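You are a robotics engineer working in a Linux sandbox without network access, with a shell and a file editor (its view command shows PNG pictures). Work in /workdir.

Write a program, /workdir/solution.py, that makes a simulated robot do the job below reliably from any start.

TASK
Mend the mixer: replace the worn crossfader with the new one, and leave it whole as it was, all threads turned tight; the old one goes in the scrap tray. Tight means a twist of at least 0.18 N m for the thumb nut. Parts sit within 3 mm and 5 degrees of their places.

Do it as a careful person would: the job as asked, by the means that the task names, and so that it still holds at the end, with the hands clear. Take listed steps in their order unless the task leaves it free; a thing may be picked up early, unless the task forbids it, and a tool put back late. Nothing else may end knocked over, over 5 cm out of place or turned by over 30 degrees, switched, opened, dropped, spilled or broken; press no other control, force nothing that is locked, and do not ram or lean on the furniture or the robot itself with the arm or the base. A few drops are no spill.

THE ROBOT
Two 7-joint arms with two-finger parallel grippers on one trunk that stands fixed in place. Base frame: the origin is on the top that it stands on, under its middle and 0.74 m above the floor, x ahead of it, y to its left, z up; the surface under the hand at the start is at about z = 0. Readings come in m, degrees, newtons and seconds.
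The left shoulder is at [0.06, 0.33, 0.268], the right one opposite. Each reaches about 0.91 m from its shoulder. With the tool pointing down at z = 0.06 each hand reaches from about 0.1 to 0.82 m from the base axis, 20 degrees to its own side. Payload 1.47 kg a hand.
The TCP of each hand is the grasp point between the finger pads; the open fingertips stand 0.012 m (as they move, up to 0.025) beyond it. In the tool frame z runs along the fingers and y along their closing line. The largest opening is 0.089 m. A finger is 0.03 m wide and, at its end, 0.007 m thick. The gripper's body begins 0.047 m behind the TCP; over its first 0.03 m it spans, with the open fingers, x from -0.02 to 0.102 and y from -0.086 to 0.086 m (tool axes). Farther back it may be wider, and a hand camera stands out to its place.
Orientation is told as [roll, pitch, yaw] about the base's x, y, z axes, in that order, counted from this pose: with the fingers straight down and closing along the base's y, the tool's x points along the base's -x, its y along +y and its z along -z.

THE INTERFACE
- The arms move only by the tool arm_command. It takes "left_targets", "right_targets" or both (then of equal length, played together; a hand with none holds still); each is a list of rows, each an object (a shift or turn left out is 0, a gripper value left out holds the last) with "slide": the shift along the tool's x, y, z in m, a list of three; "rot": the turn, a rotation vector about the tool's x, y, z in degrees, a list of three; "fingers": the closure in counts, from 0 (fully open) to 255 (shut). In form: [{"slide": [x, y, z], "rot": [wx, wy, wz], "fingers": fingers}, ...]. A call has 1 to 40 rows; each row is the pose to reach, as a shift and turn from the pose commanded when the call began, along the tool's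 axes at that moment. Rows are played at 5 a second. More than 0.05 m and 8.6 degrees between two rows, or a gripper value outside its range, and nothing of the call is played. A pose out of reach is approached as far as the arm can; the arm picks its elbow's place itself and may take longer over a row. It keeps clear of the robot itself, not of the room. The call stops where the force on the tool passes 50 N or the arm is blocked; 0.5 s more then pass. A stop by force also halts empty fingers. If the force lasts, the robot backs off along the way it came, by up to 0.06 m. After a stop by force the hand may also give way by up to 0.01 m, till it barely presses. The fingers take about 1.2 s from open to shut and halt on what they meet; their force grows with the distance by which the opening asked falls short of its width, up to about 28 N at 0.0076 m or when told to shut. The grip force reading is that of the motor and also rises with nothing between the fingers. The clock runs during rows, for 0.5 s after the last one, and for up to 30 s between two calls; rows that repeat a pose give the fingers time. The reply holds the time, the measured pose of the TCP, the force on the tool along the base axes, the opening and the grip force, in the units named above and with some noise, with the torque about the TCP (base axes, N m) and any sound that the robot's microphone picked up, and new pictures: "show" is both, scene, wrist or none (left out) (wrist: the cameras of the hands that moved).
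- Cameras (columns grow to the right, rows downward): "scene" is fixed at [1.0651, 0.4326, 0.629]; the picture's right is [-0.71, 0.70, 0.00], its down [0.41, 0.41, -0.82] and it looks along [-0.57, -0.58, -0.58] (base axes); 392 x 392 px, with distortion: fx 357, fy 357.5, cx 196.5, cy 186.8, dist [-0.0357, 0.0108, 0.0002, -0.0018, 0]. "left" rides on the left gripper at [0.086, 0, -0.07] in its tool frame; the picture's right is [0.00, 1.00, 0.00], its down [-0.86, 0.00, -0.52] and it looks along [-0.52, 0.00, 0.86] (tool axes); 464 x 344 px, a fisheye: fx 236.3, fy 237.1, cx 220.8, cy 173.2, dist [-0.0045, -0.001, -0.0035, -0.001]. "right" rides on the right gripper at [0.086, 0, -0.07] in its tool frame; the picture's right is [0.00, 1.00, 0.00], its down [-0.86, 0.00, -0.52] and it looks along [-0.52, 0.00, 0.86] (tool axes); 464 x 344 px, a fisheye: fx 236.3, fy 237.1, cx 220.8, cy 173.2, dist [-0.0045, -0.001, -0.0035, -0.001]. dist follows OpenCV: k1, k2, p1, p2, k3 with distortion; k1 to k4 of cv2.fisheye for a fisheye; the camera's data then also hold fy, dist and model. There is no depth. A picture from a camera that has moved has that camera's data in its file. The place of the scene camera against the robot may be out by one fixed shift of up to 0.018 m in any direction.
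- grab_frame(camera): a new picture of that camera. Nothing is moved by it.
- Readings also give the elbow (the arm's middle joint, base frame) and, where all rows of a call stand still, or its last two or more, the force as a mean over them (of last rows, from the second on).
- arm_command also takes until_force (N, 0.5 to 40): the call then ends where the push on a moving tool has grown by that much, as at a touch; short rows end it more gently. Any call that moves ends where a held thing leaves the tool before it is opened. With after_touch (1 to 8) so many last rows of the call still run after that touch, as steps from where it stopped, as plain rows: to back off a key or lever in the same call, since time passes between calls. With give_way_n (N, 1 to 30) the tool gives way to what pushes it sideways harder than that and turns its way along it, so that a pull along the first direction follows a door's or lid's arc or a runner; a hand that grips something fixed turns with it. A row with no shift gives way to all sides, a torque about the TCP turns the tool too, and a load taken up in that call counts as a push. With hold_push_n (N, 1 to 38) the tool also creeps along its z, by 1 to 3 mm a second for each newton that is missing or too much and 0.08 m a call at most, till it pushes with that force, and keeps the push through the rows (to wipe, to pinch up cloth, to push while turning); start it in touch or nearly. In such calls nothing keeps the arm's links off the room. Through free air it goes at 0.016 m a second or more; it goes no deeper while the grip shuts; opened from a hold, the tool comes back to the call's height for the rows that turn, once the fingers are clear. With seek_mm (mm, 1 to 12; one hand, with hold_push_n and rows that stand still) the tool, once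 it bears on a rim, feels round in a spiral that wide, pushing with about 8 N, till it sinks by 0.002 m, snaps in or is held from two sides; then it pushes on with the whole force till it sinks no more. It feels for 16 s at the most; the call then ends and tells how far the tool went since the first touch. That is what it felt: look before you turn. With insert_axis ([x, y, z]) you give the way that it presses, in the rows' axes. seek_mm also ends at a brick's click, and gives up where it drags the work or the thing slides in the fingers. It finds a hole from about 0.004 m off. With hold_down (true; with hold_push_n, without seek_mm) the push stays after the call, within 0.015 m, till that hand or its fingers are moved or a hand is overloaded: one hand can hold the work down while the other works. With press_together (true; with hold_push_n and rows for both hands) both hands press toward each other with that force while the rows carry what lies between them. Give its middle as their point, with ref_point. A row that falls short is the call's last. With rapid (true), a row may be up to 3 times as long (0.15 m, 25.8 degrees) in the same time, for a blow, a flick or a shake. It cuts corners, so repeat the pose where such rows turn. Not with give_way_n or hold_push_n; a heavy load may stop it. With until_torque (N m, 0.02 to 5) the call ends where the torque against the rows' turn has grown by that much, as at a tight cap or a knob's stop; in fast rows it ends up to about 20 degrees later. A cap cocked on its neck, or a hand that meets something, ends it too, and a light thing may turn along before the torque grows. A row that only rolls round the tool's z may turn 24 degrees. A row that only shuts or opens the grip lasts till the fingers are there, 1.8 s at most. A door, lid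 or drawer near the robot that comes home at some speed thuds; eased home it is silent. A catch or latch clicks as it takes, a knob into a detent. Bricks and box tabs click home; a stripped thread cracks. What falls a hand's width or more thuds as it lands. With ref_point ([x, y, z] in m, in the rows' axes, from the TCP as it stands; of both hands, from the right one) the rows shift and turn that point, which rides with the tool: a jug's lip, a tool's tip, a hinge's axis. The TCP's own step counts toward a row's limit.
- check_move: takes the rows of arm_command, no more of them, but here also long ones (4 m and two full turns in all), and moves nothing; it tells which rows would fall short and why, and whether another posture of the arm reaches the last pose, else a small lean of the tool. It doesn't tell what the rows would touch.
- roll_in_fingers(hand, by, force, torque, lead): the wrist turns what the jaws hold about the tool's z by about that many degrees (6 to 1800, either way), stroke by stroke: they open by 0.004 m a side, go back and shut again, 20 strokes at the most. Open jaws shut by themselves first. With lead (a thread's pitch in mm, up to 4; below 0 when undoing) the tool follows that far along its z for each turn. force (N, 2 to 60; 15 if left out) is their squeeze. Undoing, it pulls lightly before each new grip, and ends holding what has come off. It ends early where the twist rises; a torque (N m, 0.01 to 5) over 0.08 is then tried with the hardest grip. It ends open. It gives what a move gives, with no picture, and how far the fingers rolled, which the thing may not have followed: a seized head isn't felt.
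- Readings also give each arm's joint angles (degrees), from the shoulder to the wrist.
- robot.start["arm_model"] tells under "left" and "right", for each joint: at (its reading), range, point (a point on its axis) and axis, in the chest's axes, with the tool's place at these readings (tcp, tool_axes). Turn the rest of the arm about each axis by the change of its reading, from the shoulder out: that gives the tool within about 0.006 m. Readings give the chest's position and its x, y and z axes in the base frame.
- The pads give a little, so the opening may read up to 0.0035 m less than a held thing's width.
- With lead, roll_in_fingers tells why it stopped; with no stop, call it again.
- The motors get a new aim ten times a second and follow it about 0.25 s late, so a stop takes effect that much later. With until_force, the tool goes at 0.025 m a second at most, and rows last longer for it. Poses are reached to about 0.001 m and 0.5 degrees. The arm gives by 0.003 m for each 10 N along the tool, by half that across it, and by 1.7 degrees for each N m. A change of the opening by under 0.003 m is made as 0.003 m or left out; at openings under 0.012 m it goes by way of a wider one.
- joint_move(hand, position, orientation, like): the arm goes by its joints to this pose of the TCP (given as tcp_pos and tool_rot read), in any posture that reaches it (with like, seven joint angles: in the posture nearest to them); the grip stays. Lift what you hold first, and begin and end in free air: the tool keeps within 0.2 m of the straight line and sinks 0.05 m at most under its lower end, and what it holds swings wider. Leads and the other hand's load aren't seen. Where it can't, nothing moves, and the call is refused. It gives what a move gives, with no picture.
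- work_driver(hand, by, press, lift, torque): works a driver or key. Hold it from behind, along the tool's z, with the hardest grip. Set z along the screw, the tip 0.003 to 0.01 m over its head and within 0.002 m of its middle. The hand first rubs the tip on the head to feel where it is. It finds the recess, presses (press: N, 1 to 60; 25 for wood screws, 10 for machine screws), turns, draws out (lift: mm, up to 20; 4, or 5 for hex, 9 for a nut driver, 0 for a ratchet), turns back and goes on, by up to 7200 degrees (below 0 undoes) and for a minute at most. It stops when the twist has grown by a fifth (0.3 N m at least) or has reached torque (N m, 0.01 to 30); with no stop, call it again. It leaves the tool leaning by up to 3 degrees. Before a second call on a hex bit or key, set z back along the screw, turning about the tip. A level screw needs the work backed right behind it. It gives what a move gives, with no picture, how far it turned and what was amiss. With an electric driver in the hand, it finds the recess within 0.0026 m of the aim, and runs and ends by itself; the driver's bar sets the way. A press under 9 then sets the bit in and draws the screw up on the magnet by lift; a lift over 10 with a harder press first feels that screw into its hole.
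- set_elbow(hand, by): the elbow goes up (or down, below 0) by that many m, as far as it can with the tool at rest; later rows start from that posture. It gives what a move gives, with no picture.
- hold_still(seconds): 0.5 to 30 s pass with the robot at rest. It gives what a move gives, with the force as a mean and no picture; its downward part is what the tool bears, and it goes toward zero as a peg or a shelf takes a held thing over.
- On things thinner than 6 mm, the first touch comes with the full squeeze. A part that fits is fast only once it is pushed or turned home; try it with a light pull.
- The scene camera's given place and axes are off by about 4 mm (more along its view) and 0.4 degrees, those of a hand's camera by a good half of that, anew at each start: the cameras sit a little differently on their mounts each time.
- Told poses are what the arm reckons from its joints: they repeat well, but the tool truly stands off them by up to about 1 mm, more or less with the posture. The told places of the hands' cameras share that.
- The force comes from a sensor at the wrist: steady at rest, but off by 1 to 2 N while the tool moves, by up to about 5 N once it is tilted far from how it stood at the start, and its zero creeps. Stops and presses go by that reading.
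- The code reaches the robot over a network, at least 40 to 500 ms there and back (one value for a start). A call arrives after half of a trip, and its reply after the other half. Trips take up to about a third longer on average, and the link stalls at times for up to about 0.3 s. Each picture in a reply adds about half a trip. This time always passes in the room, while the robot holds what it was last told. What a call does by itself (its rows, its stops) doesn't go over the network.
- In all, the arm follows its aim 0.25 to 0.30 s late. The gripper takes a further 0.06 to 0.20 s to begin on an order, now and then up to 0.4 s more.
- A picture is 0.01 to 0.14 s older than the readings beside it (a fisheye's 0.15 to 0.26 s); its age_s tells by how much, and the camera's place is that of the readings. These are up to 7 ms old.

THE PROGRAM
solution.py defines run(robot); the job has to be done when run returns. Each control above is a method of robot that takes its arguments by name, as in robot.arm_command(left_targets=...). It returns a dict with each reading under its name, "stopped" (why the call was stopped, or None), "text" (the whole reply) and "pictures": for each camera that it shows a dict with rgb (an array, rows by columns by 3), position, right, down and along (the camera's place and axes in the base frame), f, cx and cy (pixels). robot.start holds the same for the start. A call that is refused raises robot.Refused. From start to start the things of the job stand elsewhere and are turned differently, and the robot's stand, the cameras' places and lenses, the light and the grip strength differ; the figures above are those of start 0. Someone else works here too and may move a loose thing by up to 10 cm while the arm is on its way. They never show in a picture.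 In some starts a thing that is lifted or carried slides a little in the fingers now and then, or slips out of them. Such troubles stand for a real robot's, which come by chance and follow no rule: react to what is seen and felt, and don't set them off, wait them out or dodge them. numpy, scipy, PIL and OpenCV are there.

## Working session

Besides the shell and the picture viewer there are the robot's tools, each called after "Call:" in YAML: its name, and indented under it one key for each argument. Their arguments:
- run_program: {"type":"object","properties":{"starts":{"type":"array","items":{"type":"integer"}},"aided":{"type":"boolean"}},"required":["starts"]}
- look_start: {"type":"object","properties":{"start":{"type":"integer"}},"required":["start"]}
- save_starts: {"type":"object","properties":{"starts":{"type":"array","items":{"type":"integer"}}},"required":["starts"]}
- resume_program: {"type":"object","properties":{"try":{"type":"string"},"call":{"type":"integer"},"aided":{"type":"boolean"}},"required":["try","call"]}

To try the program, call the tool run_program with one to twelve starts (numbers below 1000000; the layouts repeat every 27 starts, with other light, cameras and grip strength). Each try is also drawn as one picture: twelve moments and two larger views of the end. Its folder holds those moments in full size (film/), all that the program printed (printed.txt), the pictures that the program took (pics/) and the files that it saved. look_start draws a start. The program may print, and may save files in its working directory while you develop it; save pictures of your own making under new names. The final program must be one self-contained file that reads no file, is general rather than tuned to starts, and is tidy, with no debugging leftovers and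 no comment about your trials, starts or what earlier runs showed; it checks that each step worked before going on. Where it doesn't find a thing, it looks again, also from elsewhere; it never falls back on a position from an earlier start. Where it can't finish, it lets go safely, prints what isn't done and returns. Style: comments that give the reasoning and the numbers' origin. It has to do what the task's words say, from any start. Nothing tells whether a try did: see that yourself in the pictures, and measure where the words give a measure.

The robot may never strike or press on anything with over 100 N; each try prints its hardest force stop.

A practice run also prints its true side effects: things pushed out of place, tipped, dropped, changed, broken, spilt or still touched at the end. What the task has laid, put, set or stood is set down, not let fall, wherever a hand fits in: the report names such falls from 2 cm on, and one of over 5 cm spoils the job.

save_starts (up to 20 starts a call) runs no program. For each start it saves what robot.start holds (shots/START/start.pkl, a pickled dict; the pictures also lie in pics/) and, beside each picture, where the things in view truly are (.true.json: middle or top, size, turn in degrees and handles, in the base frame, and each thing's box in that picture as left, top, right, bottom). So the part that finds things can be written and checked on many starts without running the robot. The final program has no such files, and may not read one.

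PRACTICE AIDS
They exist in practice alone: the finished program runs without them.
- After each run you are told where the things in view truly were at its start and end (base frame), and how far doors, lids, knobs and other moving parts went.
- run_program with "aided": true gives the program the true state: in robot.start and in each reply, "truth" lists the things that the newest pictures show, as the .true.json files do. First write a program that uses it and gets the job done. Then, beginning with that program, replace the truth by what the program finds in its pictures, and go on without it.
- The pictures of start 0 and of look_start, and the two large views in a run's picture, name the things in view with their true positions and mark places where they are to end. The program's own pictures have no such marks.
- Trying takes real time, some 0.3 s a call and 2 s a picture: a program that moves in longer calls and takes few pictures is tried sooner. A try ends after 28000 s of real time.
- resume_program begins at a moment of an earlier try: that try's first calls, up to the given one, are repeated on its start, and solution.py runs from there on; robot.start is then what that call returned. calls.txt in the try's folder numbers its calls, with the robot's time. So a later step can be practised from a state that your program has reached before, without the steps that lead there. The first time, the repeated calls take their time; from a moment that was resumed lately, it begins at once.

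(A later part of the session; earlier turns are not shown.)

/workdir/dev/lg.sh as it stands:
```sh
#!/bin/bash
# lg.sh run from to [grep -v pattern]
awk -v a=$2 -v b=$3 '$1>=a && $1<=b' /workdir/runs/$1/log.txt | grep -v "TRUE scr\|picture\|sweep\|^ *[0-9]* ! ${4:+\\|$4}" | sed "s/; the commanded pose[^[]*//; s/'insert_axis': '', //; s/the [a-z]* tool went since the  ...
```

```bash
cd /workdir; W=200 dev/lg.sh 029_start105 0 60 | head -70
```

```text
 0 view 0 scene
 0 view 1 right
 0 view 2 left
 0 > survey
 2 #1 l 4r (479.9 190.4 380.8) (0 0 0) F(0.1 0.3 0.0) Tz -0.01 w88.9 j7 -149 J1=94 EL390 
 2 #2 l 1r (479.7 190.5 380.3) (0 0 0) F(0.2 0.3 0.0) Tz -0.01 w88.9 j7 -148 J1=94 EL391 
 5 #3 l joint_move (480.4 191.1 380.0) (0 -0 0) F(0.0 0.1 0.1) Tz 0.00 w88.9 j7 -161 {'position': '', 'orientation': '', 'like': ''} 
 6 #4 r 4r (479.6 -330.7 380.3) (-0 0 0) F(-0.3 0.1 0.2) Tz 0.00 w88.9 j7 -147 J1=-86 EL-508 
 7 #5 r 1r (479.6 -330.4 380.2) (-0 0 0) F(-0.1 0.3 -0.2) Tz -0.01 w88.9 j7 -147 J1=-86 EL-508 
 10 #6 r joint_move (480.1 -329.9 380.4) (0 0 0) F(-0.3 0.1 0.1) Tz -0.01 w88.9 j7 -175 {'position': '', 'orientation': '', 'like': ''} 
 10 > overview 360
 13 #7 l 10r (523.2 271.7 379.7) (-10 0 81) F(0.3 0.0 0.4) Tz -0.01 w88.9 j7 -91 
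 16 #8 l 10r (566.0 352.2 379.5) (-3 21 161) F(0.8 0.0 0.6) Tz 0.00 w88.9 j7 -24 
 16 #9 l 1r (569.9 360.1 380.7) (0 22 170) F(0.7 0.2 0.9) Tz -0.01 w88.9 j7 -17 
 16 view 3 left
 19 #11 r 5r (498.7 -336.0 380.5) (-2 -4 40) F(0.0 0.0 0.1) Tz 0.00 w88.9 j7 -176 J1=109 EL-551 
 20 #12 r set_elbow (498.7 -336.0 380.5) (-2 -4 40) F(0.0 -0.1 -0.2) Tz 0.00 w88.9 j7 -176 J1=109 EL-551 {'by': (0.13968477292994294)} 
 21 #13 r 2r (503.4 -337.5 379.3) (-4 -4 51) F(-0.5 -0.1 -0.2) Tz -0.01 w88.9 j7 -175 J1=141 EL-498 
 22 #14 r set_elbow (503.2 -338.3 379.7) (-4 -4 51) F(0.1 0.1 -0.2) Tz -0.01 w88.9 j7 -175 J1=141 EL-498 {'by': (0.2575778345845071)} 
 22 REFUSED arm_command row 1 steps farther than a row can; nothing moved
 22 > recover
 22 PRINT Trying again: row 1 steps farther than a row can; nothing moved
 22 > survey
 23 #16 l 1r (570.0 359.8 379.7) (0 22 170) F(0.8 0.3 0.9) Tz -0.02 w88.9 j7 -18 
 24 #17 l 1r (570.0 359.8 379.7) (0 22 170) F(0.8 0.1 1.0) Tz -0.01 w88.9 j7 -18 
 25 #18 r 1r (503.1 -338.4 380.0) (-4 -4 51) F(-0.3 0.2 0.0) Tz 0.00 w88.9 j7 -175 J1=142 EL-494 
 26 #19 r 1r (503.2 -338.3 379.7) (-4 -4 51) F(-0.1 0.0 -0.3) Tz 0.00 w88.9 j7 -175 J1=142 EL-494 
 27 #20 r joint_move (502.8 -337.3 380.0) (-4 -4 51) F(0.1 -0.2 -0.3) Tz 0.00 w88.9 j7 -175 J1=142 EL-493 {'position': '', 'orientation': '', 'like': ''} 
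 27 > overview 360
 27 view 4 left
 28 #22 r set_elbow (502.8 -337.4 380.0) (-4 -4 51) F(0.0 0.1 -0.2) Tz 0.00 w88.9 j7 -175 J1=142 EL-493 {'by': (0.2595690114104561)} 
 28 #23 r 2r (502.8 -337.4 380.0) (-4 -4 51) F(-0.1 -0.1 -0.2) Tz 0.00 w88.9 j7 -175 J1=142 EL-493 
 29 #24 r set_elbow (502.8 -337.4 380.0) (-4 -4 51) F(-0.1 0.0 0.0) Tz 0.01 w88.9 j7 -175 J1=142 EL-493 {'by': (0.25956905033101346)} 
 29 REFUSED arm_command row 1 steps farther than a row can; nothing moved
 29 > recover
 29 PRINT Trying again: row 1 steps farther than a row can; nothing moved
 29 > survey
 30 #26 l 1r (570.0 359.9 379.7) (0 22 170) F(0.8 0.3 1.0) Tz -0.02 w88.9 j7 -18 
 31 #27 l 1r (570.0 359.9 379.7) (0 22 170) F(0.8 0.1 1.0) Tz -0.01 w88.9 j7 -18 
 32 #28 r 1r (502.8 -337.4 380.0) (-4 -4 51) F(0.1 -0.1 -0.2) Tz -0.01 w88.9 j7 -175 J1=142 EL-493 
 33 #29 r 1r (502.8 -337.4 380.0) (-4 -4 51) F(-0.1 -0.1 -0.4) Tz -0.01 w88.9 j7 -175 J1=142 EL-493 
 34 #30 r joint_move (502.7 -337.6 380.0) (-4 -4 51) F(0.3 0.2 -0.1) Tz -0.02 w88.9 j7 -175 J1=139 EL-503 {'position': '', 'orientation': '', 'like': ''} 
 34 > overview 360
 34 view 5 left
 34 #32 r set_elbow (502.7 -337.6 380.0) (-4 -4 51) F(0.2 0.0 -0.4) Tz -0.02 w88.9 j7 -175 J1=139 EL-503 {'by': (0.25366767590170425)} 
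 35 #33 r 2r (502.9 -337.5 378.7) (-4 -4 51) F(-0.1 -0.4 0.0) Tz 0.00 w88.9 j7 -175 J1=140 EL-499 
 36 #34 r set_elbow (502.8 -337.4 378.7) (-4 -4 51) F(-0.1 0.1 0.1) Tz -0.01 w88.9 j7 -175 J1=140 EL-499 {'by': (0.25666882815758574)} 
 36 REFUSED arm_command row 1 steps farther than a row can; nothing moved
 36 > recover
 36 PRINT Trying again: row 1 steps farther than a row can; nothing moved
 36 > survey
 37 #36 l 1r (570.0 359.9 379.7) (0 22 170) F(0.7 0.1 1.1) Tz 0.00 w88.9 j7 -18 
 38 #37 l 1r (570.0 359.9 379.7) (0 22 170) F(0.9 0.1 1.0) Tz -0.01 w88.9 j7 -18 
 39 #38 r 1r (502.8 -337.4 379.7) (-4 -4 51) F(0.0 0.0 -0.1) Tz -0.01 w88.9 j7 -175 J1=140 EL-499 
 40 #39 r 1r (502.8 -337.4 379.7) (-4 -4 51) F(0.1 0.3 0.1) Tz -0.02 w88.9 j7 -175 J1=140 EL-499 
 40 #40 r joint_move (502.8 -337.3 379.7) (-4 -4 51) F(0.0 0.0 0.1) Tz -0.02 w88.9 j7 -175 J1=139 EL-503 {'position': '', 'orientation': '', 'like': ''} 
 40 > overview 360
 40 view 6 left
 41 #42 r set_elbow (502.8 -337.4 379.7) (-4 -4 51) F(0.1 -0.1 0.1) Tz -0.02 w88.9 j7 -175 J1=139 EL-503 {'by': (0.25246835523702904)} 
 42 #43 r 2r (503.0 -337.8 378.9) (-4 -4 51) F(0.2 0.4 -0.2) Tz -0.01 w88.9 j7 -175 J1=140 EL-500 
 43 #44 r set_elbow (502.9 -337.7 378.9) (-4 -4 51) F(0.2 0.0 0.0) Tz 0.00 w88.9 j7 -175 J1=140 EL-500 {'by': (0.25657079397354365)} 
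 43 REFUSED arm_command row 1 steps farther than a row can; nothing moved
 43 > recover
 43 PRINT Trying again: row 1 steps farther than a row can; nothing moved
 43 > survey
 44 #46 l 1r (570.0 359.9 379.7) (0 22 170) F(0.9 0.3 1.0) Tz -0.01 w88.9 j7 -18 
 45 #47 l 1r (570.0 359.9 379.7) (0 22 170) F(0.9 0.1 1.1) Tz 0.00 w88.9 j7 -18 
 46 #48 r 1r (502.9 -337.3 379.8) (-4 -4 51) F(0.2 0.0 0.0) Tz 0.00 w88.9 j7 -175 J1=140 EL-500 
 46 #49 r 1r (502.9 -337.3 379.7) (-4 -4 51) F(0.1 0.3 0.2) Tz 0.00 w88.9 j7 -175 J1=140 EL-500 
 47 #50 r joint_move (502.9 -337.3 379.7) (-4 -4 51) F(0.2 0.2 0.0) Tz 0.01 w88.9 j7 -175 J1=140 EL-500 {'position': '', 'orientation': '', 'like': ''} 
```

```bash
cd /workdir; cat runs/029_start106/printed.txt | head -20; grep -n "J1=" runs/029_start106/log.txt | head -40 | cut -c1-170
```

```text
170 Trying again: the right hand did not get where it was sent
175 Trying again: the right hand did not get where it was sent
179 Trying again: the right hand did not get where it was sent
182 Trying again: the right hand did not get where it was sent
186 Trying again: the right hand did not get where it was sent
190 Trying again: the right hand did not get where it was sent
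193 Stopped: the right hand did not get where it was sent. Not done: take off a channel fader cap; take off a channel fader cap; take off a thumb nut; take off a thumb nut; take off the plate; put the worn crossfader in the tray; fit the new crossfader; put the plate back; tighten a thumb nut; tighten a thumb nut; put a channel fader cap back; put a channel fader cap back; put a crossfader cap back
85:  92     #45 r set_elbow (80.4 -245.9 381.5) (70 3 -104) F(-1.0 0.6 -0.2) Tz -0.02 w0.0 j7 58 J1=137 EL-433 {'by': np.float64(0.2792054298531126)}  
86:  95     #46 r 10r (-96.8 -197.9 225.0) (91 -42 -102) F(-1.0 0.7 0.3) Tz -0.03 w0.0 j7 46 J1=138    
87:  97     #47 r 10r (-12.7 -196.0 99.5) (64 -26 -80) F(-1.1 0.6 0.0) Tz -0.05 w0.0 j7 55 J1=132    
88: 100     #48 r 8r (86.1 -136.8 121.7) (65 -0 -74) F(-0.6 0.4 0.0) Tz -0.05 w0.0 j7 66 J1=128    
89: 102     #49 r 13r (85.8 -136.2 93.1) (65 -0 -73) F(-1.1 0.6 0.3) Tz -0.07 w0.0 j7 73 J1=126  {'until_force': 4} row 10: TOUCH; the commanded pose now lies on the row'
90: 103     #50 r 2r (85.7 -136.3 92.8) (65 -0 -73) F(0.3 -1.3 21.4) Tz -0.09 w0.0 j7 74 J1=126    
91: 104     #51 r 1r (85.7 -136.3 92.7) (66 -0 -73) F(0.9 -1.7 25.6) Tz -0.07 w0.0 j7 74 J1=126    
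92: 105     #52 r 1r (85.7 -136.4 92.7) (66 0 -73) F(0.2 0.2 25.3) Tz -0.09 w0.0 j7 74 J1=126    
124: 142     #74 r 4r (85.3 -136.3 123.5) (66 0 -73) F(-0.7 0.3 -0.2) Tz -0.06 w0.0 j7 67 J1=127    
125: 148     #75 r 10r (-131.6 -244.3 232.8) (54 22 -69) F(-0.9 0.2 0.0) Tz -0.08 w0.0 j7 84 J1=144    
126: 150     #76 r 10r (-266.1 -422.9 376.5) (53 13 -59) F(-0.7 0.6 0.0) Tz -0.10 w0.0 j7 103 J1=165    
127: 151     #77 r set_elbow (-265.9 -423.1 376.2) (53 13 -59) F(-0.7 0.3 -0.4) Tz -0.08 w0.0 j7 103 J1=165  {'by': np.float64(0.012417265095109542)}  
128: 154     #78 r 10r (-92.8 -475.3 407.0) (29 -31 -10) F(-0.7 0.3 0.0) Tz -0.06 w0.0 j7 17 J1=153 EL-416   
129: 155     #79 r set_elbow (-93.2 -475.4 406.9) (29 -31 -11) F(-0.9 0.3 -0.1) Tz -0.07 w0.0 j7 25 J1=164  {'by': np.float64(0.022574971188246536)}  
130: 157     #80 r 10r (140.9 -512.2 420.5) (-20 -16 78) F(-0.6 0.4 -0.3) Tz -0.04 w0.0 j7 -59 J1=166 EL-419   
131: 158     #81 r set_elbow (140.4 -512.2 420.5) (-20 -16 78) F(-0.9 0.4 -0.1) Tz -0.04 w0.0 j7 -52 J1=171 EL-395 {'by': np.float64(0.10667419349986391)}  
132: 161     #82 r 10r (374.7 -549.8 434.0) (-3 11 152) F(-0.5 -0.1 0.1) Tz 0.01 w0.0 j7 -73 J1=175    
133: 162     #83 r set_elbow (374.3 -549.8 433.9) (-3 11 152) F(-0.2 0.0 -0.2) Tz 0.02 w0.0 j7 -73 J1=175  {'by': np.float64(0.21916264473983063)}  
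134: 165     #84 r 10r (500.9 -539.2 412.5) (6 10 -177) F(-0.3 0.1 0.3) Tz 0.01 w0.0 j7 -66 J1=176    
135: 166     #85 r set_elbow (501.2 -539.4 412.0) (6 10 -177) F(-0.4 0.2 0.1) Tz 0.01 w0.0 j7 -66 J1=176  {'by': np.float64(0.2567250226863893)}  
136: 167     #86 r 2r (480.1 -500.3 379.4) (0 0 -180) F(-0.3 0.2 0.0) Tz 0.01 w0.0 j7 -69 J1=175    
137: 168     #87 r set_elbow (479.7 -500.6 379.6) (-0 -0 -180) F(-0.4 0.0 0.3) Tz 0.01 w0.0 j7 -70 J1=175  {'by': np.float64(0.26820826566506495)}  
139: 169     #89 r set_elbow (479.7 -500.6 379.5) (-0 -0 -180) F(-0.2 0.1 0.3) Tz 0.00 w0.0 j7 -70 J1=175  {'by': np.float64(0.2681673981244003)}  
140: 170     #90 r 10r (470.4 -487.8 379.4) (0 -0 -177) F(-0.5 -0.1 -0.1) Tz 0.01 w0.0 j7 -74 J1=174    
149: 173     #91 r set_elbow (470.6 -487.7 379.4) (0 -0 -177) F(-0.1 -0.1 0.1) Tz 0.00 w0.0 j7 -75 J1=175  {'by': np.float64(0.2752682808096457)}  
150: 175     #92 r 10r (447.8 -462.8 509.2) (-1 1 -174) F(-0.2 0.2 -0.4) Tz 0.00 w0.0 j7 -67 J1=176    
159: 178     #93 r set_elbow (447.6 -462.8 509.7) (-1 1 -174) F(-0.4 0.0 0.0) Tz 0.00 w0.0 j7 -67 J1=176  {'by': np.float64(0.14219917970828816)}  
160: 179     #94 r 10r (447.6 -462.8 509.7) (-1 1 -174) F(-0.4 0.0 0.0) Tz 0.01 w0.0 j7 -67 J1=176    
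169: 181     #95 r set_elbow (447.6 -462.8 509.7) (-1 1 -174) F(-0.3 0.0 0.0) Tz 0.00 w0.0 j7 -67 J1=176  {'by': np.float64(0.14124776899270217)}  
170: 182     #96 r 10r (447.6 -462.8 509.7) (-1 1 -174) F(-0.4 0.1 0.2) Tz 0.00 w0.0 j7 -67 J1=176    
179: 185     #97 r set_elbow (447.6 -462.8 509.7) (-1 1 -174) F(-0.3 0.0 0.2) Tz 0.00 w0.0 j7 -67 J1=176  {'by': np.float64(0.14124776899270217)}  
180: 186     #98 r 10r (447.6 -462.8 509.7) (-1 1 -174) F(-0.4 0.1 0.1) Tz 0.00 w0.0 j7 -67 J1=176    
189: 189     #99 r set_elbow (447.6 -462.8 509.7) (-1 1 -174) F(-0.3 0.1 0.0) Tz 0.00 w0.0 j7 -67 J1=176  {'by': np.float64(0.14124776899270217)}  
190: 190     #100 r 10r (447.6 -462.7 509.7) (-1 1 -174) F(-0.3 -0.1 0.0) Tz 0.00 w0.0 j7 -67 J1=176    
199: 192     #101 r set_elbow (447.6 -462.8 509.7) (-1 1 -174) F(-0.3 0.0 0.1) Tz 0.00 w0.0 j7 -67 J1=176  {'by': np.float64(0.1412526027919349)}  
200: 193     #102 r 10r (446.8 -461.6 509.5) (-1 1 -174) F(-0.3 0.0 0.0) Tz 0.00 w0.0 j7 -68 J1=176    
207: 194     #103 r set_elbow (446.8 -461.7 509.5) (-1 1 -174) F(-0.4 0.1 0.0) Tz 0.01 w0.0 j7 -68 J1=176  {'by': np.float64(0.14232383175598123)}  
208: 196     #104 r 7r (479.5 -499.9 380.0) (0 0 -180) F(-0.2 0.0 0.2) Tz 0.01 w0.0 j7 -69 J1=174    
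209: 197     #105 r set_elbow (479.7 -500.0 380.1) (0 -0 -180) F(0.2 -0.2 0.3) Tz 0.00 w0.0 j7 -69 J1=174  {'by': np.float64(0.2692273434048782)}  
```

```bash
cd /workdir; W=170 dev/lg.sh 029_start106 0 172 "view\|mixer (" | head -120
```

```text
 0 > survey
 1 #1 l 1r (544.3 89.3 379.4) (0 0 0) F(0.0 -0.3 0.0) Tz 0.00 w88.8 j7 -149 
 2 #2 l 1r (544.2 89.4 379.8) (0 0 0) F(0.1 -0.1 -0.1) Tz 0.00 w88.8 j7 -149 
 3 #3 l joint_move (544.5 89.4 379.7) (0 0 0) F(0.0 0.0 -0.2) Tz -0.01 w88.8 j7 -151 {'position': '', 'orientation': '', 'like': ''} 
 4 #4 r 3r (480.2 -356.8 380.2) (0 0 0) F(-0.3 -0.2 0.0) Tz 0.00 w88.8 j7 165 
 5 #5 r 1r (480.0 -356.7 380.0) (0 0 0) F(-0.3 -0.1 0.0) Tz 0.00 w88.8 j7 165 
 7 #6 r joint_move (480.2 -356.5 380.1) (0 0 -0) F(-0.1 -0.1 0.4) Tz 0.00 w88.8 j7 175 {'position': '', 'orientation': '', 'like': ''} 
 10 #7 l 10r (556.6 219.2 379.6) (-10 0 81) F(-0.2 -0.2 -0.4) Tz 0.02 w88.8 j7 -86 
 12 #8 l 10r (569.3 347.0 380.3) (-3 21 162) F(-0.1 0.0 0.0) Tz 0.01 w88.8 j7 -23 
 13 #9 l 1r (570.1 360.3 379.8) (0 22 170) F(-0.1 -0.2 -0.3) Tz 0.01 w88.8 j7 -18 
 16 #11 r 10r (517.6 -357.0 380.0) (-9 -3 80) F(-0.4 0.3 0.2) Tz -0.01 w88.8 j7 95 
 19 #12 r 10r (554.9 -359.3 380.0) (-10 16 157) F(-0.6 -0.1 -0.4) Tz 0.01 w88.8 j7 15 
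 20 #13 r 4r (569.9 -360.0 379.9) (0 22 -170) F(-0.3 0.2 0.0) Tz -0.01 w88.8 j7 -17 
 20 TRUE new crossfader (123 211 9) 34.0 90
 20 TRUE leaflet (515 -169 133) -91.0 0
 20 > calibrate right
 30 #16 l 4r (479.5 500.4 379.7) (0 0 180) F(0.1 -0.2 -0.5) Tz -0.01 w88.8 j7 -22 
 34 #17 r 10r (326.1 -194.6 380.3) (8 2 -90) F(0.0 0.0 0.2) Tz 0.00 w88.8 j7 -63 
 36 #18 r 10r (180.8 -95.5 272.6) (-0 -0 -42) F(-0.1 -0.2 0.6) Tz 0.01 w88.8 j7 -85 EL-442 
 37 #19 r 2r (180.4 -95.9 200.9) (-0 -0 -43) F(0.0 0.0 -0.1) Tz 0.01 w88.8 j7 -85 EL-439 
 40 #21 r 10r (182.7 -94.9 201.8) (-0 -0 -118) F(-0.1 -0.4 0.1) Tz 0.01 w88.8 j7 -21 EL-395 
 42 #22 r set_elbow (182.6 -95.3 201.4) (-0 -0 -118) F(-0.6 0.2 0.1) Tz 0.01 w88.8 j7 -10 EL-437 {'by': (0.022963060627613573)} 
 45 #24 r 10r (183.2 -96.1 201.1) (0 -0 167) F(0.0 -0.1 0.4) Tz 0.02 w88.8 j7 54 EL-395 
 46 #25 r set_elbow (183.2 -97.0 201.2) (0 -0 167) F(0.0 0.1 0.1) Tz 0.01 w88.8 j7 66 EL-441 {'by': (0.023282037485762543)} 
 46 > calibrate left
 50 #27 r 10r (282.1 -231.7 380.5) (-0 -0 172) F(-0.7 0.0 0.0) Tz 0.00 w88.8 j7 42 EL-451 
 52 #28 r 8r (480.2 -500.2 380.3) (0 -0 -180) F(0.0 0.1 0.0) Tz 0.00 w88.8 j7 -14 
 54 #29 r joint_move (480.1 -499.5 379.7) (0 -0 -180) F(-0.3 0.1 0.2) Tz 0.01 w88.8 j7 -22 {'position': '', 'orientation': '', 'like': ''} 
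 58 #30 l 10r (298.3 126.0 380.0) (-0 0 -179) F(0.3 -0.1 0.0) Tz 0.00 w88.8 j7 26 
 59 #31 l set_elbow (298.4 126.0 379.9) (-0 0 -179) F(0.2 -0.1 -0.1) Tz -0.01 w88.8 j7 31 {'by': (0.010840542934526184)} 
 62 #32 l 10r (188.1 -98.6 273.2) (0 -0 -178) F(0.0 0.0 0.2) Tz 0.00 w88.8 j7 68 
 63 #33 l 2r (188.3 -99.2 201.7) (0 -0 -178) F(0.2 -0.1 0.0) Tz -0.01 w88.8 j7 72 
 67 #35 l 10r (187.3 -100.1 201.1) (0 0 107) F(0.4 0.0 -0.2) Tz 0.00 w88.8 j7 -2 
 70 #37 l 10r (185.7 -100.0 201.3) (0 0 31) F(0.1 -0.1 -0.1) Tz 0.00 w88.8 j7 -77 
 70 > put_aside crossfader cap
 70 > pull_off crossfader cap
 70 > locate_mixer left (142.1 -94.0 106.1) yaw -7.2 up (0.00 0.00 -1.00)
 76 #39 l 10r (178.4 -98.8 201.1) (0 0 110) F(0.0 -0.2 -0.3) Tz 0.00 w88.8 j7 1 
 79 #40 l 10r (172.4 -97.8 188.0) (0 -0 173) F(0.3 -0.2 -0.2) Tz -0.01 w88.8 j7 64 
 79 > hold_down right (85.9 -136.3 91.8) yaw 106.7 up (0.00 0.91 -0.42)
 82 #42 r 1r (479.9 -499.7 379.9) (0 -0 180) F(-0.1 0.0 0.2) Tz 0.02 w0.0 j7 -22 
 87 #43 r 10r (383.5 -331.9 516.7) (18 16 -176) F(-0.2 0.2 0.0) Tz 0.02 w0.0 j7 4 
 90 #44 r 10r (80.4 -245.8 381.3) (71 2 -104) F(-1.2 0.5 0.0) Tz -0.01 w0.0 j7 -20 EL-556 
 92 #45 r set_elbow (80.4 -245.9 381.5) (70 3 -104) F(-1.0 0.6 -0.2) Tz -0.02 w0.0 j7 58 J1=137 EL-433 {'by': (0.2792054298531126)} 
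 95 #46 r 10r (-96.8 -197.9 225.0) (91 -42 -102) F(-1.0 0.7 0.3) Tz -0.03 w0.0 j7 46 J1=138 
 97 #47 r 10r (-12.7 -196.0 99.5) (64 -26 -80) F(-1.1 0.6 0.0) Tz -0.05 w0.0 j7 55 J1=132 
 100 #48 r 8r (86.1 -136.8 121.7) (65 -0 -74) F(-0.6 0.4 0.0) Tz -0.05 w0.0 j7 66 J1=128 
 102 #49 r 13r (85.8 -136.2 93.1) (65 -0 -73) F(-1.1 0.6 0.3) Tz -0.07 w0.0 j7 73 J1=126 {'until_force': 4} row 10: TOUCH
 103 #50 r 2r (85.7 -136.3 92.8) (65 -0 -73) F(0.3 -1.3 21.4) Tz -0.09 w0.0 j7 74 J1=126 
 104 #51 r 1r (85.7 -136.3 92.7) (66 -0 -73) F(0.9 -1.7 25.6) Tz -0.07 w0.0 j7 74 J1=126 
 105 #52 r 1r (85.7 -136.4 92.7) (66 0 -73) F(0.2 0.2 25.3) Tz -0.09 w0.0 j7 74 J1=126 
 107 #53 l 1r (172.0 -97.6 187.9) (0 -0 173) F(0.1 0.0 -0.1) Tz 0.01 w28.1 j7 64 
 108 #54 l 4r (142.0 -93.7 140.5) (0 -0 173) F(0.1 -0.3 0.0) Tz 0.01 w28.1 j7 71 
 109 #55 l 1r (142.0 -93.6 140.5) (0 -0 173) F(-0.1 0.0 0.0) Tz -0.01 w28.1 j7 71 
 110 #56 l 1r (142.0 -93.6 140.5) (0 -0 173) F(-0.1 -0.1 -0.1) Tz 0.00 w28.1 j7 71 
 110 > grasp left grip(w14 (0.0 0.0 19.6) z(0.00 0.00 -1.00)) crossfader cap
 111 #58 l 1r (141.0 -94.3 140.4) (0 -0 173) F(0.1 0.0 0.0) Tz 0.00 w28.1 j7 71 
 113 #59 l 7r (141.1 -94.5 106.9) (0 -0 173) F(0.3 -0.1 0.1) Tz 0.00 w28.1 j7 77 {'until_force': 6} 
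 114 #60 l 1r (141.2 -94.3 106.9) (0 -0 173) F(0.3 -0.2 0.1) Tz 0.05 w14.1 j7 77 
 114 grasped grip(w14 (-0.4 0.0 20.4) z(0.00 0.00 -1.00))
 116 #61 l 2r (141.2 -94.2 106.9) (0 -0 173) F(2.1 -7.5 -13.8) Tz 0.03 w14.1 j7 77 
 116 #62 l 2r (141.7 -96.1 117.1) (0 -0 173) F(0.0 0.0 -0.1) Tz 0.00 w14.1 j7 76 [('heard', 'pop')]
 118 #63 l 4r (140.8 -93.3 148.6) (0 -0 173) F(0.1 -0.1 -0.4) Tz 0.00 w14.1 j7 70 
 118 > park left
 118 > set_down left (290.0 -290.0 8.5) yaw -7.4
 122 #64 l 10r (289.9 -289.5 148.1) (0 -0 173) F(-0.2 0.0 -0.3) Tz 0.00 w14.1 j7 76 
 123 #65 l set_elbow (290.2 -289.4 148.5) (0 -0 173) F(-0.2 0.0 -0.1) Tz 0.00 w14.1 j7 70 {'by': (0.016770980458865097)} 
 124 #66 l 4r (289.1 -289.3 52.8) (0 -0 173) F(-0.1 0.1 -0.3) Tz 0.00 w14.1 j7 72 
 127 #67 l 13r (290.0 -289.8 28.8) (0 -0 173) F(0.0 -0.1 0.3) Tz -0.01 w14.1 j7 72 {'until_force': 3.5} row 10: TOUCH
 128 #68 l 1r (290.0 -289.9 28.8) (0 -0 173) F(0.0 -0.2 -0.1) Tz 0.00 w28.5 j7 72 
 129 #69 l 3r (289.9 -289.3 58.6) (0 -0 173) F(-0.1 -0.1 -0.2) Tz -0.01 w28.5 j7 72 
 129 > put_aside channel fader cap
 129 > pull_off channel fader cap
 132 #70 l set_elbow (290.0 -289.5 59.3) (0 -0 173) F(0.0 -0.2 -0.1) Tz 0.00 w28.5 j7 70 {'by': (0.00610054448033543)} 
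 135 #71 l 10r (277.7 -191.5 380.1) (0 0 173) F(-0.1 -0.1 0.1) Tz 0.00 w28.5 j7 64 
 138 #72 l 10r (390.0 191.2 381.4) (0 0 176) F(0.0 -0.1 0.0) Tz 0.00 w28.5 j7 21 
 140 #73 l 8r (480.5 499.1 382.2) (0 0 180) F(0.0 -0.2 -0.2) Tz 0.00 w28.5 j7 -20 
 140 > locate_mixer right (210.8 -56.7 106.1) yaw 82.8 up (0.00 0.00 -1.00)
 142 #74 r 4r (85.3 -136.3 123.5) (66 0 -73) F(-0.7 0.3 -0.2) Tz -0.06 w0.0 j7 67 J1=127 
 148 #75 r 10r (-131.6 -244.3 232.8) (54 22 -69) F(-0.9 0.2 0.0) Tz -0.08 w0.0 j7 84 J1=144 
 150 #76 r 10r (-266.1 -422.9 376.5) (53 13 -59) F(-0.7 0.6 0.0) Tz -0.10 w0.0 j7 103 J1=165 
 151 #77 r set_elbow (-265.9 -423.1 376.2) (53 13 -59) F(-0.7 0.3 -0.4) Tz -0.08 w0.0 j7 103 J1=165 {'by': (0.012417265095109542)} 
 154 #78 r 10r (-92.8 -475.3 407.0) (29 -31 -10) F(-0.7 0.3 0.0) Tz -0.06 w0.0 j7 17 J1=153 EL-416 
 155 #79 r set_elbow (-93.2 -475.4 406.9) (29 -31 -11) F(-0.9 0.3 -0.1) Tz -0.07 w0.0 j7 25 J1=164 {'by': (0.022574971188246536)} 
 157 #80 r 10r (140.9 -512.2 420.5) (-20 -16 78) F(-0.6 0.4 -0.3) Tz -0.04 w0.0 j7 -59 J1=166 EL-419 
 158 #81 r set_elbow (140.4 -512.2 420.5) (-20 -16 78) F(-0.9 0.4 -0.1) Tz -0.04 w0.0 j7 -52 J1=171 EL-395 {'by': (0.10667419349986391)} 
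 161 #82 r 10r (374.7 -549.8 434.0) (-3 11 152) F(-0.5 -0.1 0.1) Tz 0.01 w0.0 j7 -73 J1=175 
 162 #83 r set_elbow (374.3 -549.8 433.9) (-3 11 152) F(-0.2 0.0 -0.2) Tz 0.02 w0.0 j7 -73 J1=175 {'by': (0.21916264473983063)} 
 165 #84 r 10r (500.9 -539.2 412.5) (6 10 -177) F(-0.3 0.1 0.3) Tz 0.01 w0.0 j7 -66 J1=176 
 166 #85 r set_elbow (501.2 -539.4 412.0) (6 10 -177) F(-0.4 0.2 0.1) Tz 0.01 w0.0 j7 -66 J1=176 {'by': (0.2567250226863893)} 
 167 #86 r 2r (480.1 -500.3 379.4) (0 0 -180) F(-0.3 0.2 0.0) Tz 0.01 w0.0 j7 -69 J1=175 
 168 #87 r set_elbow (479.7 -500.6 379.6) (-0 -0 -180) F(-0.4 0.0 0.3) Tz 0.01 w0.0 j7 -70 J1=175 {'by': (0.26820826566506495)} 
 168 REFUSED joint_move it found no way there; nothing moved
 169 #89 r set_elbow (479.7 -500.6 379.5) (-0 -0 -180) F(-0.2 0.1 0.3) Tz 0.00 w0.0 j7 -70 J1=175 {'by': (0.2681673981244003)} 
 170 #90 r 10r (470.4 -487.8 379.4) (0 -0 -177) F(-0.5 -0.1 -0.1) Tz 0.01 w0.0 j7 -74 J1=174 
 170 > recover
 170 PRINT Trying again: the right hand did not get where it was sent
 170 > put_aside channel fader cap
 170 > pull_off channel fader cap
 170 > locate_mixer right (210.8 -56.7 106.1) yaw 82.8 up (0.00 0.00 -1.00)
```

View /workdir/runs/029_start106/film.png

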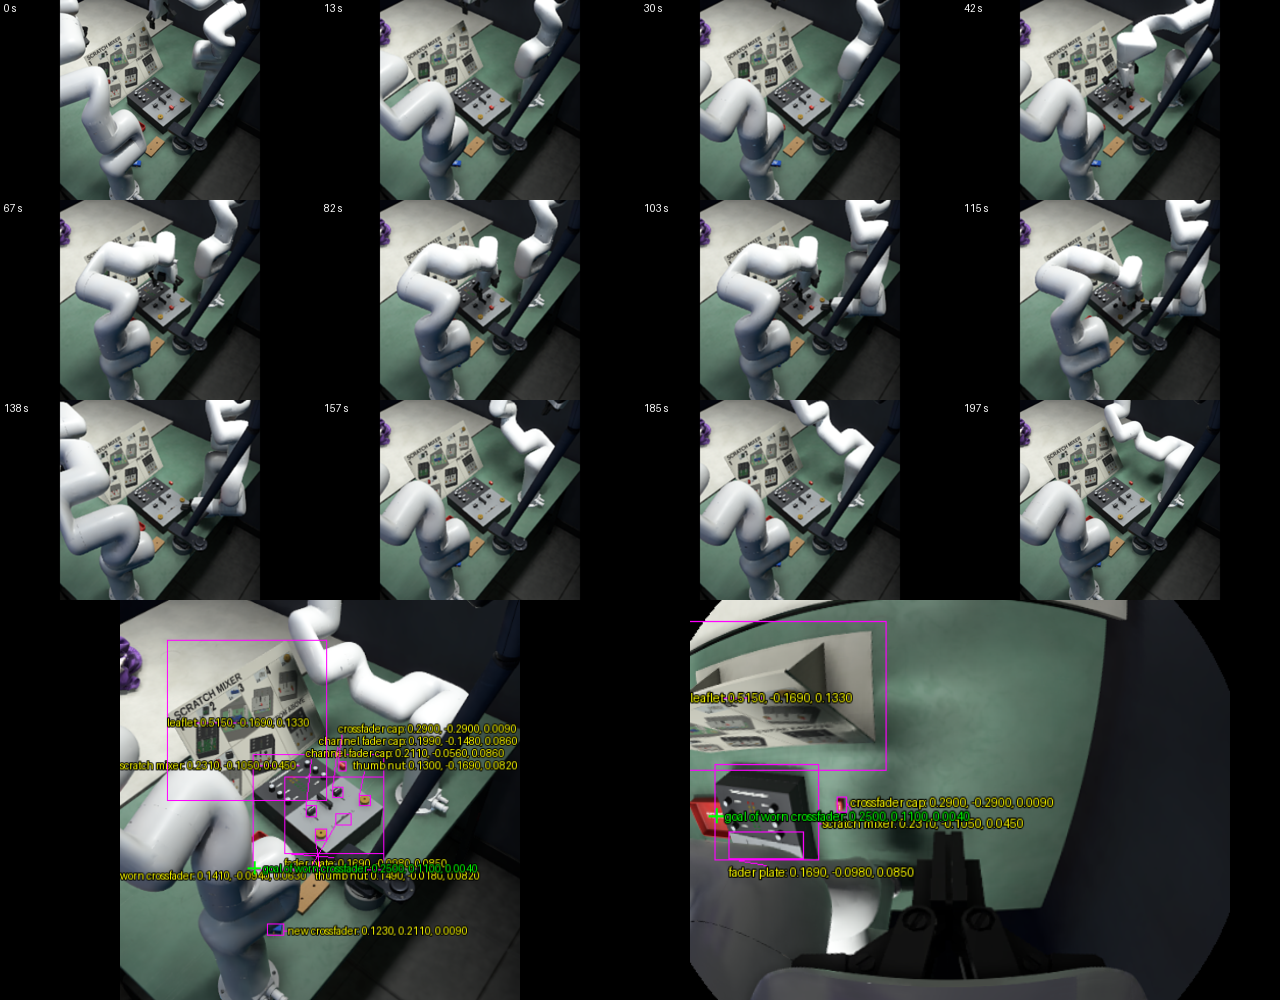

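```bash
cd /workdir; for r in 88 96 91 100 101 85 97 103 44; do echo "$r: $(grep -c 'J1=' runs/029_start$r/log.txt) lines; $(grep -o 'J1=[-0-9]*' runs/029_start$r/log.txt | cut -d= -f2 | sort -n | sed -n '1p;$p' | xargs); joint_moves $(grep -c joint_move runs/029_start$r/log.txt) refused $(grep -c 'REFUSED joint' runs/029_start$r/log.txt)"; done; sed -n 85,89p runs/029_start106/calls.txt | cut -c1-300; for r in 88 96 91 100 101 85 97 103; do echo $r; grep -B1 'joint_move' runs/029_start$r/log.txt | grep 'J1=' | sed 's/F(.*j7/j7/' | cut -c1-120 | tail -n +3; done
```

```text
88: 0 lines; ; joint_moves 1 refused 0
96: 3 lines; -76 111; joint_moves 2 refused 0
91: 2 lines; 78 87; joint_moves 1 refused 0
100: 2 lines; 80 87; joint_moves 1 refused 0
101: 2 lines; 70 72; joint_moves 2 refused 0
85: 2 lines; 90 90; joint_moves 3 refused 0
97: 0 lines; ; joint_moves 2 refused 0
103: 0 lines; ; joint_moves 2 refused 0
44: 0 lines; ; joint_moves 1 refused 0
85 165.8 s set_elbow
86 166.8 s arm_command
87 167.7 s set_elbow
88 169.2 s set_elbow
89 170.0 s arm_command
88
96
91
100
101
85
97
103
```

```bash
cd /workdir; W=210 dev/lg.sh 029_start88 715 790 "view" | head -90
```

```text
 715 #351 l 4r (601.8 21.6 321.7) (1 -10 -134) F(-1.3 0.2 -1.7) Tz 0.04 w39.2 j7 72 
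 717 #352 l 5r (665.9 52.6 187.0) (-0 -0 -139) F(-1.2 -0.4 -1.2) Tz 0.00 w39.2 j7 64 
 717 mixer (627.8 21.4 0.0) yaw 131.6 share 0.62 n 116 
 720 #354 l 1r (665.5 51.0 188.5) (-0 0 -139) F(-1.3 -0.1 -1.7) Tz 0.01 w24.0 j7 64 
 721 #355 l 4r (656.2 46.8 142.4) (-0 0 -138) F(-1.6 0.0 -1.4) Tz 0.01 w24.0 j7 66 
 722 #356 l 1r (656.0 47.1 142.2) (-0 0 -138) F(-1.4 0.0 -1.5) Tz 0.01 w24.0 j7 66 
 723 #357 l 1r (656.1 47.0 142.2) (-0 0 -138) F(-1.4 -0.1 -1.4) Tz 0.01 w24.0 j7 66 
 723 mixer (628.2 20.3 0.0) yaw 131.5 share 0.84 n 152 
 723 > grasp left grip(w10 (0.0 24.0 34.5) z(0.00 0.00 -1.00)) fader plate
 724 #359 l 1r (656.6 46.2 142.4) (-0 0 -138) F(-1.6 -0.1 -1.6) Tz 0.01 w24.0 j7 66 
 724 #360 l 1r (656.4 44.6 142.1) (0 -0 -138) F(-1.4 0.0 -1.6) Tz 0.01 w24.0 j7 66 
 726 #361 l 7r (656.8 44.6 107.5) (0 -0 -138) F(-1.6 -0.1 -1.6) Tz 0.01 w24.0 j7 66 {'until_force': 6} 
 728 #362 l 1r (656.7 44.7 107.7) (0 -0 -138) F(-2.3 0.3 -1.3) Tz -0.02 w10.0 j7 66 
 728 grasped grip(w10 (0.0 24.5 34.2) z(0.00 0.00 -1.00))
 729 #363 l 2r (656.7 45.5 112.1) (0 -0 -138) F(-1.4 0.0 -3.5) Tz 0.01 w10.0 j7 65 
 730 #364 l 2r (656.6 45.4 117.7) (0 -0 -138) F(-1.7 0.0 -3.5) Tz 0.01 w10.0 j7 65 
 731 #365 l 4r (657.2 44.1 149.7) (0 -0 -138) F(-1.5 0.1 -3.7) Tz 0.02 w10.0 j7 66 
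 731 > park left
 731 > set_down left (560.0 280.0 1.5) yaw 26.5
 734 #366 l 6r (606.7 162.9 150.0) (0 -0 173) F(-1.3 0.1 -3.6) Tz 0.01 w10.0 j7 11 
 736 #367 l 4r (574.1 241.4 150.8) (-0 0 141) F(-1.2 -0.4 -3.3) Tz 0.01 w10.0 j7 -28 
 737 #368 l 3r (548.5 301.8 150.7) (-0 -0 117) F(-1.4 0.0 -3.4) Tz 0.01 w10.0 j7 -59 
 738 #369 l 2r (548.7 301.6 128.7) (-0 -0 117) F(-1.7 0.1 -3.2) Tz 0.02 w10.0 j7 -59 
 739 #370 l 2r (548.9 301.2 83.3) (-0 -0 117) F(-1.7 0.2 -4.0) Tz 0.01 w10.0 j7 -58 
 740 #371 l 1r (548.6 301.6 61.9) (-0 -0 117) F(-1.6 -0.2 -3.3) Tz 0.01 w10.0 j7 -58 
 741 #372 l 13r (549.1 301.9 52.1) (0 0 117) F(-1.3 0.1 -3.7) Tz 0.01 w10.0 j7 -58 {'until_force': 3.5} row 5: TOUCH
 741 > recover
 743 #373 l 4r (548.7 301.3 81.8) (-0 0 117) F(-1.5 0.0 -3.7) Tz 0.01 w10.0 j7 -59 
 743 PRINT Trying again: the fader plate does not come to rest where it should
 743 > put_aside fader plate
 743 > park left
 743 > set_down left (560.0 280.0 1.5) yaw 26.7
 745 #374 l 2r (548.7 301.5 82.6) (0 -0 117) F(-1.2 -0.2 -3.4) Tz 0.01 w10.0 j7 -58 
 746 #375 l 1r (548.2 301.5 60.6) (0 -0 117) F(-1.6 -0.1 -3.4) Tz 0.02 w10.0 j7 -58 
 747 #376 l 13r (548.5 301.3 51.5) (0 -0 117) F(-1.5 0.0 -3.1) Tz 0.02 w10.0 j7 -58 {'until_force': 3.5} row 5: TOUCH
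 747 > recover
 749 #377 l 4r (548.8 301.1 81.3) (0 -0 117) F(-1.3 0.0 -3.5) Tz 0.01 w10.0 j7 -58 
 749 PRINT Trying again: the fader plate does not come to rest where it should
 749 > put_aside fader plate
 749 > park left
 749 > set_down left (560.0 280.0 1.5) yaw 26.6
 750 #378 l 2r (549.6 302.1 82.0) (0 -0 117) F(-1.4 -0.1 -3.5) Tz 0.01 w10.0 j7 -58 
 751 #379 l 1r (548.6 301.9 60.5) (0 -0 117) F(-1.6 -0.3 -3.5) Tz 0.01 w10.0 j7 -58 
 753 #380 l 13r (549.3 301.3 49.0) (0 -0 117) F(-1.3 0.2 -3.5) Tz 0.02 w10.0 j7 -58 {'until_force': 3.5} row 5: TOUCH
 753 > recover
 754 #381 l 4r (548.8 301.9 80.0) (0 -0 117) F(-1.4 -0.1 -3.6) Tz 0.01 w10.0 j7 -58 
 754 PRINT Trying again: the fader plate does not come to rest where it should
 754 > put_aside fader plate
 754 > park left
 754 > set_down left (560.0 280.0 1.5) yaw 26.7
 756 #382 l 2r (548.2 302.5 79.2) (0 0 117) F(-1.6 -0.3 -3.4) Tz 0.02 w10.0 j7 -59 
 757 #383 l 1r (548.3 302.6 61.1) (0 0 117) F(-1.5 -0.1 -3.4) Tz 0.02 w10.0 j7 -59 
 759 #384 l 13r (548.6 302.7 47.7) (0 0 117) F(-1.3 -0.2 -3.4) Tz 0.01 w10.0 j7 -58 {'until_force': 3.5} row 5: TOUCH
 759 > recover
 760 #385 l 4r (548.4 302.9 78.0) (0 0 117) F(-1.3 0.0 -3.6) Tz 0.01 w10.0 j7 -59 
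 760 PRINT Trying again: the fader plate does not come to rest where it should
 760 > put_aside fader plate
 760 > park left
 760 > set_down left (560.0 280.0 1.5) yaw 26.6
 762 #386 l 2r (549.0 301.8 78.1) (0 0 117) F(-1.6 -0.1 -3.5) Tz 0.01 w10.0 j7 -59 
 763 #387 l 1r (548.9 301.3 60.9) (-0 0 117) F(-1.7 -0.1 -3.3) Tz 0.02 w10.0 j7 -58 
 765 #388 l 13r (549.4 301.2 47.1) (-0 0 117) F(-1.3 -0.1 -3.0) Tz 0.04 w10.0 j7 -58 {'until_force': 3.5} row 5: TOUCH
 765 > recover
 766 #389 l 4r (549.0 301.7 77.5) (-0 0 117) F(-1.3 0.0 -3.5) Tz 0.01 w10.0 j7 -58 
 766 PRINT Trying again: the fader plate does not come to rest where it should
 766 > put_aside fader plate
 766 > park left
 766 > set_down left (560.0 280.0 1.5) yaw 26.6
 768 #390 l 2r (548.9 301.9 77.4) (-0 0 117) F(-1.3 0.0 -3.7) Tz 0.01 w10.0 j7 -58 
 769 #391 l 1r (548.9 302.8 61.2) (-0 -0 117) F(-1.3 -0.1 -3.2) Tz 0.01 w10.0 j7 -58 
 771 #392 l 13r (549.2 302.5 45.6) (0 0 116) F(-1.5 0.4 -3.4) Tz 0.01 w10.0 j7 -58 {'until_force': 3.5} row 6: TOUCH
 772 #393 l 1r (549.4 302.4 46.8) (0 -0 116) F(-1.6 0.1 -1.6) Tz 0.01 w24.4 j7 -58 
 773 #394 l 3r (549.1 302.3 77.5) (0 -0 117) F(-1.6 0.1 -2.1) Tz 0.01 w24.4 j7 -58 
 773 > scrap worn crossfader
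 773 > pull_off worn crossfader
 773 > locate_mixer left (695.6 79.9 76.7) yaw -48.5 up (0.00 0.00 -1.00)
 776 #395 l 2r (549.0 302.1 151.2) (0 -0 117) F(-1.7 -0.1 -1.7) Tz 0.01 w24.4 j7 -59 
 777 #396 l 2r (549.4 302.2 189.0) (0 -0 116) F(-1.7 0.0 -1.7) Tz 0.01 w24.4 j7 -59 
 778 #397 l 2r (582.7 232.3 188.2) (0 -0 121) F(-1.6 -0.1 -1.7) Tz 0.01 w24.4 j7 -47 
 779 #398 l 3r (633.1 128.4 187.3) (0 -0 127) F(-1.7 0.0 -1.7) Tz 0.01 w24.4 j7 -30 
 780 #399 l 2r (666.8 60.1 187.4) (-0 -0 131) F(-1.5 0.0 -2.0) Tz 0.01 w24.4 j7 -21 
 782 #400 l 1r (666.7 59.6 187.0) (-0 -0 131) F(-1.4 -0.1 -1.8) Tz 0.01 w35.6 j7 -21 
 782 mixer (627.0 20.2 0.0) yaw 131.4 share 0.75 n 162 
 782 > hold_down right (608.4 -4.8 99.7) yaw 1.3 up (-0.00 -0.34 -0.94)
 785 #402 r 1r (480.9 -499.5 381.7) (0 0 -180) F(-0.8 0.2 -0.1) Tz -0.02 w0.0 j7 -22 
 787 #403 l 6r (605.3 86.0 379.6) (-0 -0 131) F(-1.3 0.1 -1.8) Tz 0.01 w35.6 j7 -22 
 789 #404 l 5r (527.1 262.4 381.1) (-0 0 162) F(-1.3 0.0 -1.6) Tz 0.01 w35.6 j7 -10 
 790 #405 l 2r (496.1 333.4 380.7) (-0 0 174) F(-1.2 -0.1 -1.4) Tz 0.01 w35.6 j7 -6 
```

```bash
cd /workdir; W=210 dev/lg.sh 029_start96 770 835 "view" | head -70; grep -n "J1=" runs/029_start96/log.txt | cut -c1-150
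```

```text
 770 #329 l 3r (684.0 70.9 110.1) (-0 -0 73) F(0.1 0.1 0.2) Tz -0.01 w17.9 j7 -80 
 770 mixer (597.7 94.9 0.0) yaw 72.9 share 0.70 n 128 
 773 #331 l 1r (684.6 70.9 100.8) (-0 -0 73) F(0.1 0.4 0.0) Tz -0.01 w17.9 j7 -80 
 774 #332 l 1r (684.1 69.5 99.7) (-0 -0 73) F(0.5 0.1 0.3) Tz -0.01 w17.9 j7 -80 
 776 #333 l 8r (684.8 69.2 84.5) (-0 -0 73) F(1.1 -0.3 0.9) Tz 0.01 w17.9 j7 -79 {'until_force': 3.5} row 6: TOUCH
 780 #334 l 5r (684.7 69.2 78.8) (0 -0 73) F(-0.3 0.1 0.7) Tz -0.02 w17.9 j7 -79 {'hold_push_n': 30, 'seek_mm': 4, 'insert_axis': ''} row 5: SANK[('went', [0.0001, 0.0, -0.0056]), ('heard', 'snap')]
 782 #335 l 1r (684.7 69.2 78.8) (0 -0 73) F(0.0 0.3 0.8) Tz -0.01 w32.0 j7 -79 
 783 #336 l 3r (684.8 69.2 108.3) (0 -0 73) F(0.1 0.2 0.2) Tz -0.01 w32.0 j7 -79 
 783 > push_on fader plate
 783 > locate_mixer left
 786 #337 l 4r (651.2 82.4 186.3) (-0 -0 73) F(0.2 0.3 0.3) Tz 0.00 w32.0 j7 -80 
 786 mixer (597.8 94.7 0.0) yaw 72.9 share 0.77 n 162 
 786 > fetch fader plate function
 786 > find fader plate left (688.1 323.3 36.0) yaw -107.0 up (0.00 0.00 -1.00)
 790 #339 l 9r (679.2 293.0 141.8) (-0 -0 73) F(0.8 0.1 0.8) Tz -0.01 w32.0 j7 -99 
 790 recognise fader plate 1 starts 0.78 (681.4 299.9 1.5) yaw -17.1
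 790 TRUE fader plate (681 300 13) -17.0 0
 790 > grasp left grip(w10 (0.0 24.0 34.5) z(0.00 0.00 -1.00)) fader plate
 792 #341 l 1r (679.1 293.0 141.7) (0 -0 73) F(0.4 0.5 0.5) Tz 0.00 w24.2 j7 -100 
 794 #342 l 4r (688.8 323.2 69.3) (0 -0 73) F(0.1 0.4 0.5) Tz 0.00 w24.2 j7 -102 
 796 #343 l 7r (688.8 323.1 36.1) (0 -0 73) F(0.2 0.2 0.9) Tz 0.00 w24.2 j7 -101 {'until_force': 6} 
 798 #344 l 1r (688.6 323.1 35.6) (0 -0 73) F(0.1 0.2 0.8) Tz 0.00 w0.0 j7 -101 
 798 > recover
 800 #345 l 1r (688.6 323.1 35.6) (0 -0 73) F(0.1 0.3 0.8) Tz 0.00 w14.0 j7 -101 
 801 #346 l 3r (688.3 322.9 65.2) (0 -0 73) F(0.1 0.1 0.2) Tz -0.01 w14.0 j7 -102 
 801 PRINT Trying again: the fingers did not close on the fader plate
 801 > push_on fader plate
 801 > locate_mixer left
 805 #347 l 10r (652.4 83.2 186.9) (0 -0 73) F(-0.1 0.8 0.8) Tz -0.01 w14.0 j7 -79 
 806 #348 l 1r (652.3 82.5 187.4) (0 -0 73) F(0.2 0.4 0.6) Tz 0.00 w35.9 j7 -79 
 806 mixer (597.8 94.8 0.0) yaw 72.9 share 0.76 n 163 
 806 > fetch fader plate function
 806 > find fader plate left (688.4 322.9 36.0) yaw -107.1 up (0.00 0.00 -1.00)
 810 #350 l 9r (679.1 292.6 141.1) (0 -0 73) F(0.3 -0.1 1.3) Tz -0.01 w35.9 j7 -100 
 810 recognise fader plate 1 starts 0.29 (686.6 303.8 1.5) yaw -15.9
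 810 TRUE fader plate (740 289 13) -16.0 0
 810 recognise fader plate 1 starts 0.29 (686.6 303.8 1.5) yaw -15.9
 810 TRUE fader plate (740 289 13) -16.0 0
 810 recognise fader plate 2 starts 0.68 (740.5 288.5 1.5) yaw -15.9
 810 TRUE fader plate (740 289 13) -16.0 0
 810 recognise fader plate 2 starts 0.15 (673.2 307.5 1.5) yaw 164.1
 810 TRUE fader plate (740 289 13) -16.0 0
 816 #352 l 10r (697.9 292.7 141.0) (0 0 154) F(0.2 0.3 0.4) Tz 0.00 w35.9 j7 -24 
 819 #353 l 10r (717.1 293.9 141.3) (-0 0 -126) F(0.2 0.5 0.3) Tz 0.00 w35.9 j7 51 
 822 #354 l 10r (735.5 293.4 141.3) (0 0 -45) F(0.3 0.1 0.7) Tz -0.01 w35.9 j7 128 
 823 #355 l set_elbow (735.4 293.4 141.4) (0 0 -45) F(0.4 0.2 0.7) Tz 0.00 w35.9 j7 130 {'by': (0.010459096815781664)} 
 823 recognise fader plate 1 starts 0.37 (686.7 304.1 1.5) yaw -15.9
 823 TRUE fader plate (740 289 13) -16.0 0
 823 recognise fader plate 2 starts 0.76 (740.5 288.7 1.5) yaw -16.0
 823 TRUE fader plate (740 289 13) -16.0 0
 823 > grasp left grip(w10 (0.0 24.0 34.5) z(0.00 0.00 -1.00)) fader plate
 829 #357 l 1r (735.4 293.5 141.2) (0 0 -45) F(0.4 0.2 0.6) Tz -0.01 w24.2 j7 130 
 832 #358 l 10r (739.3 299.1 141.5) (-0 0 -125) F(0.1 0.0 0.6) Tz -0.01 w24.2 j7 54 
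 834 #359 l 10r (743.2 305.3 141.1) (0 -0 154) F(0.3 -0.3 0.5) Tz -0.01 w24.2 j7 -22 
8:   6     #4 r 3r (549.6 -330.1 380.1) (0 -0 -0) F(0.0 -0.1 -0.1) Tz -0.01 w88.9 j7 -153 J1=111 EL-470   
9:   7     #5 r 1r (549.6 -330.1 380.1) (0 -0 -0) F(-0.3 0.2 0.0) Tz 0.00 w88.9 j7 -153 J1=111 EL-469   
18:  25     #12 r 10r (569.4 -358.9 380.0) (3 21 -162) F(-0.1 0.2 0.1) Tz -0.02 w88.9 j7 -42 J1=-76    
```

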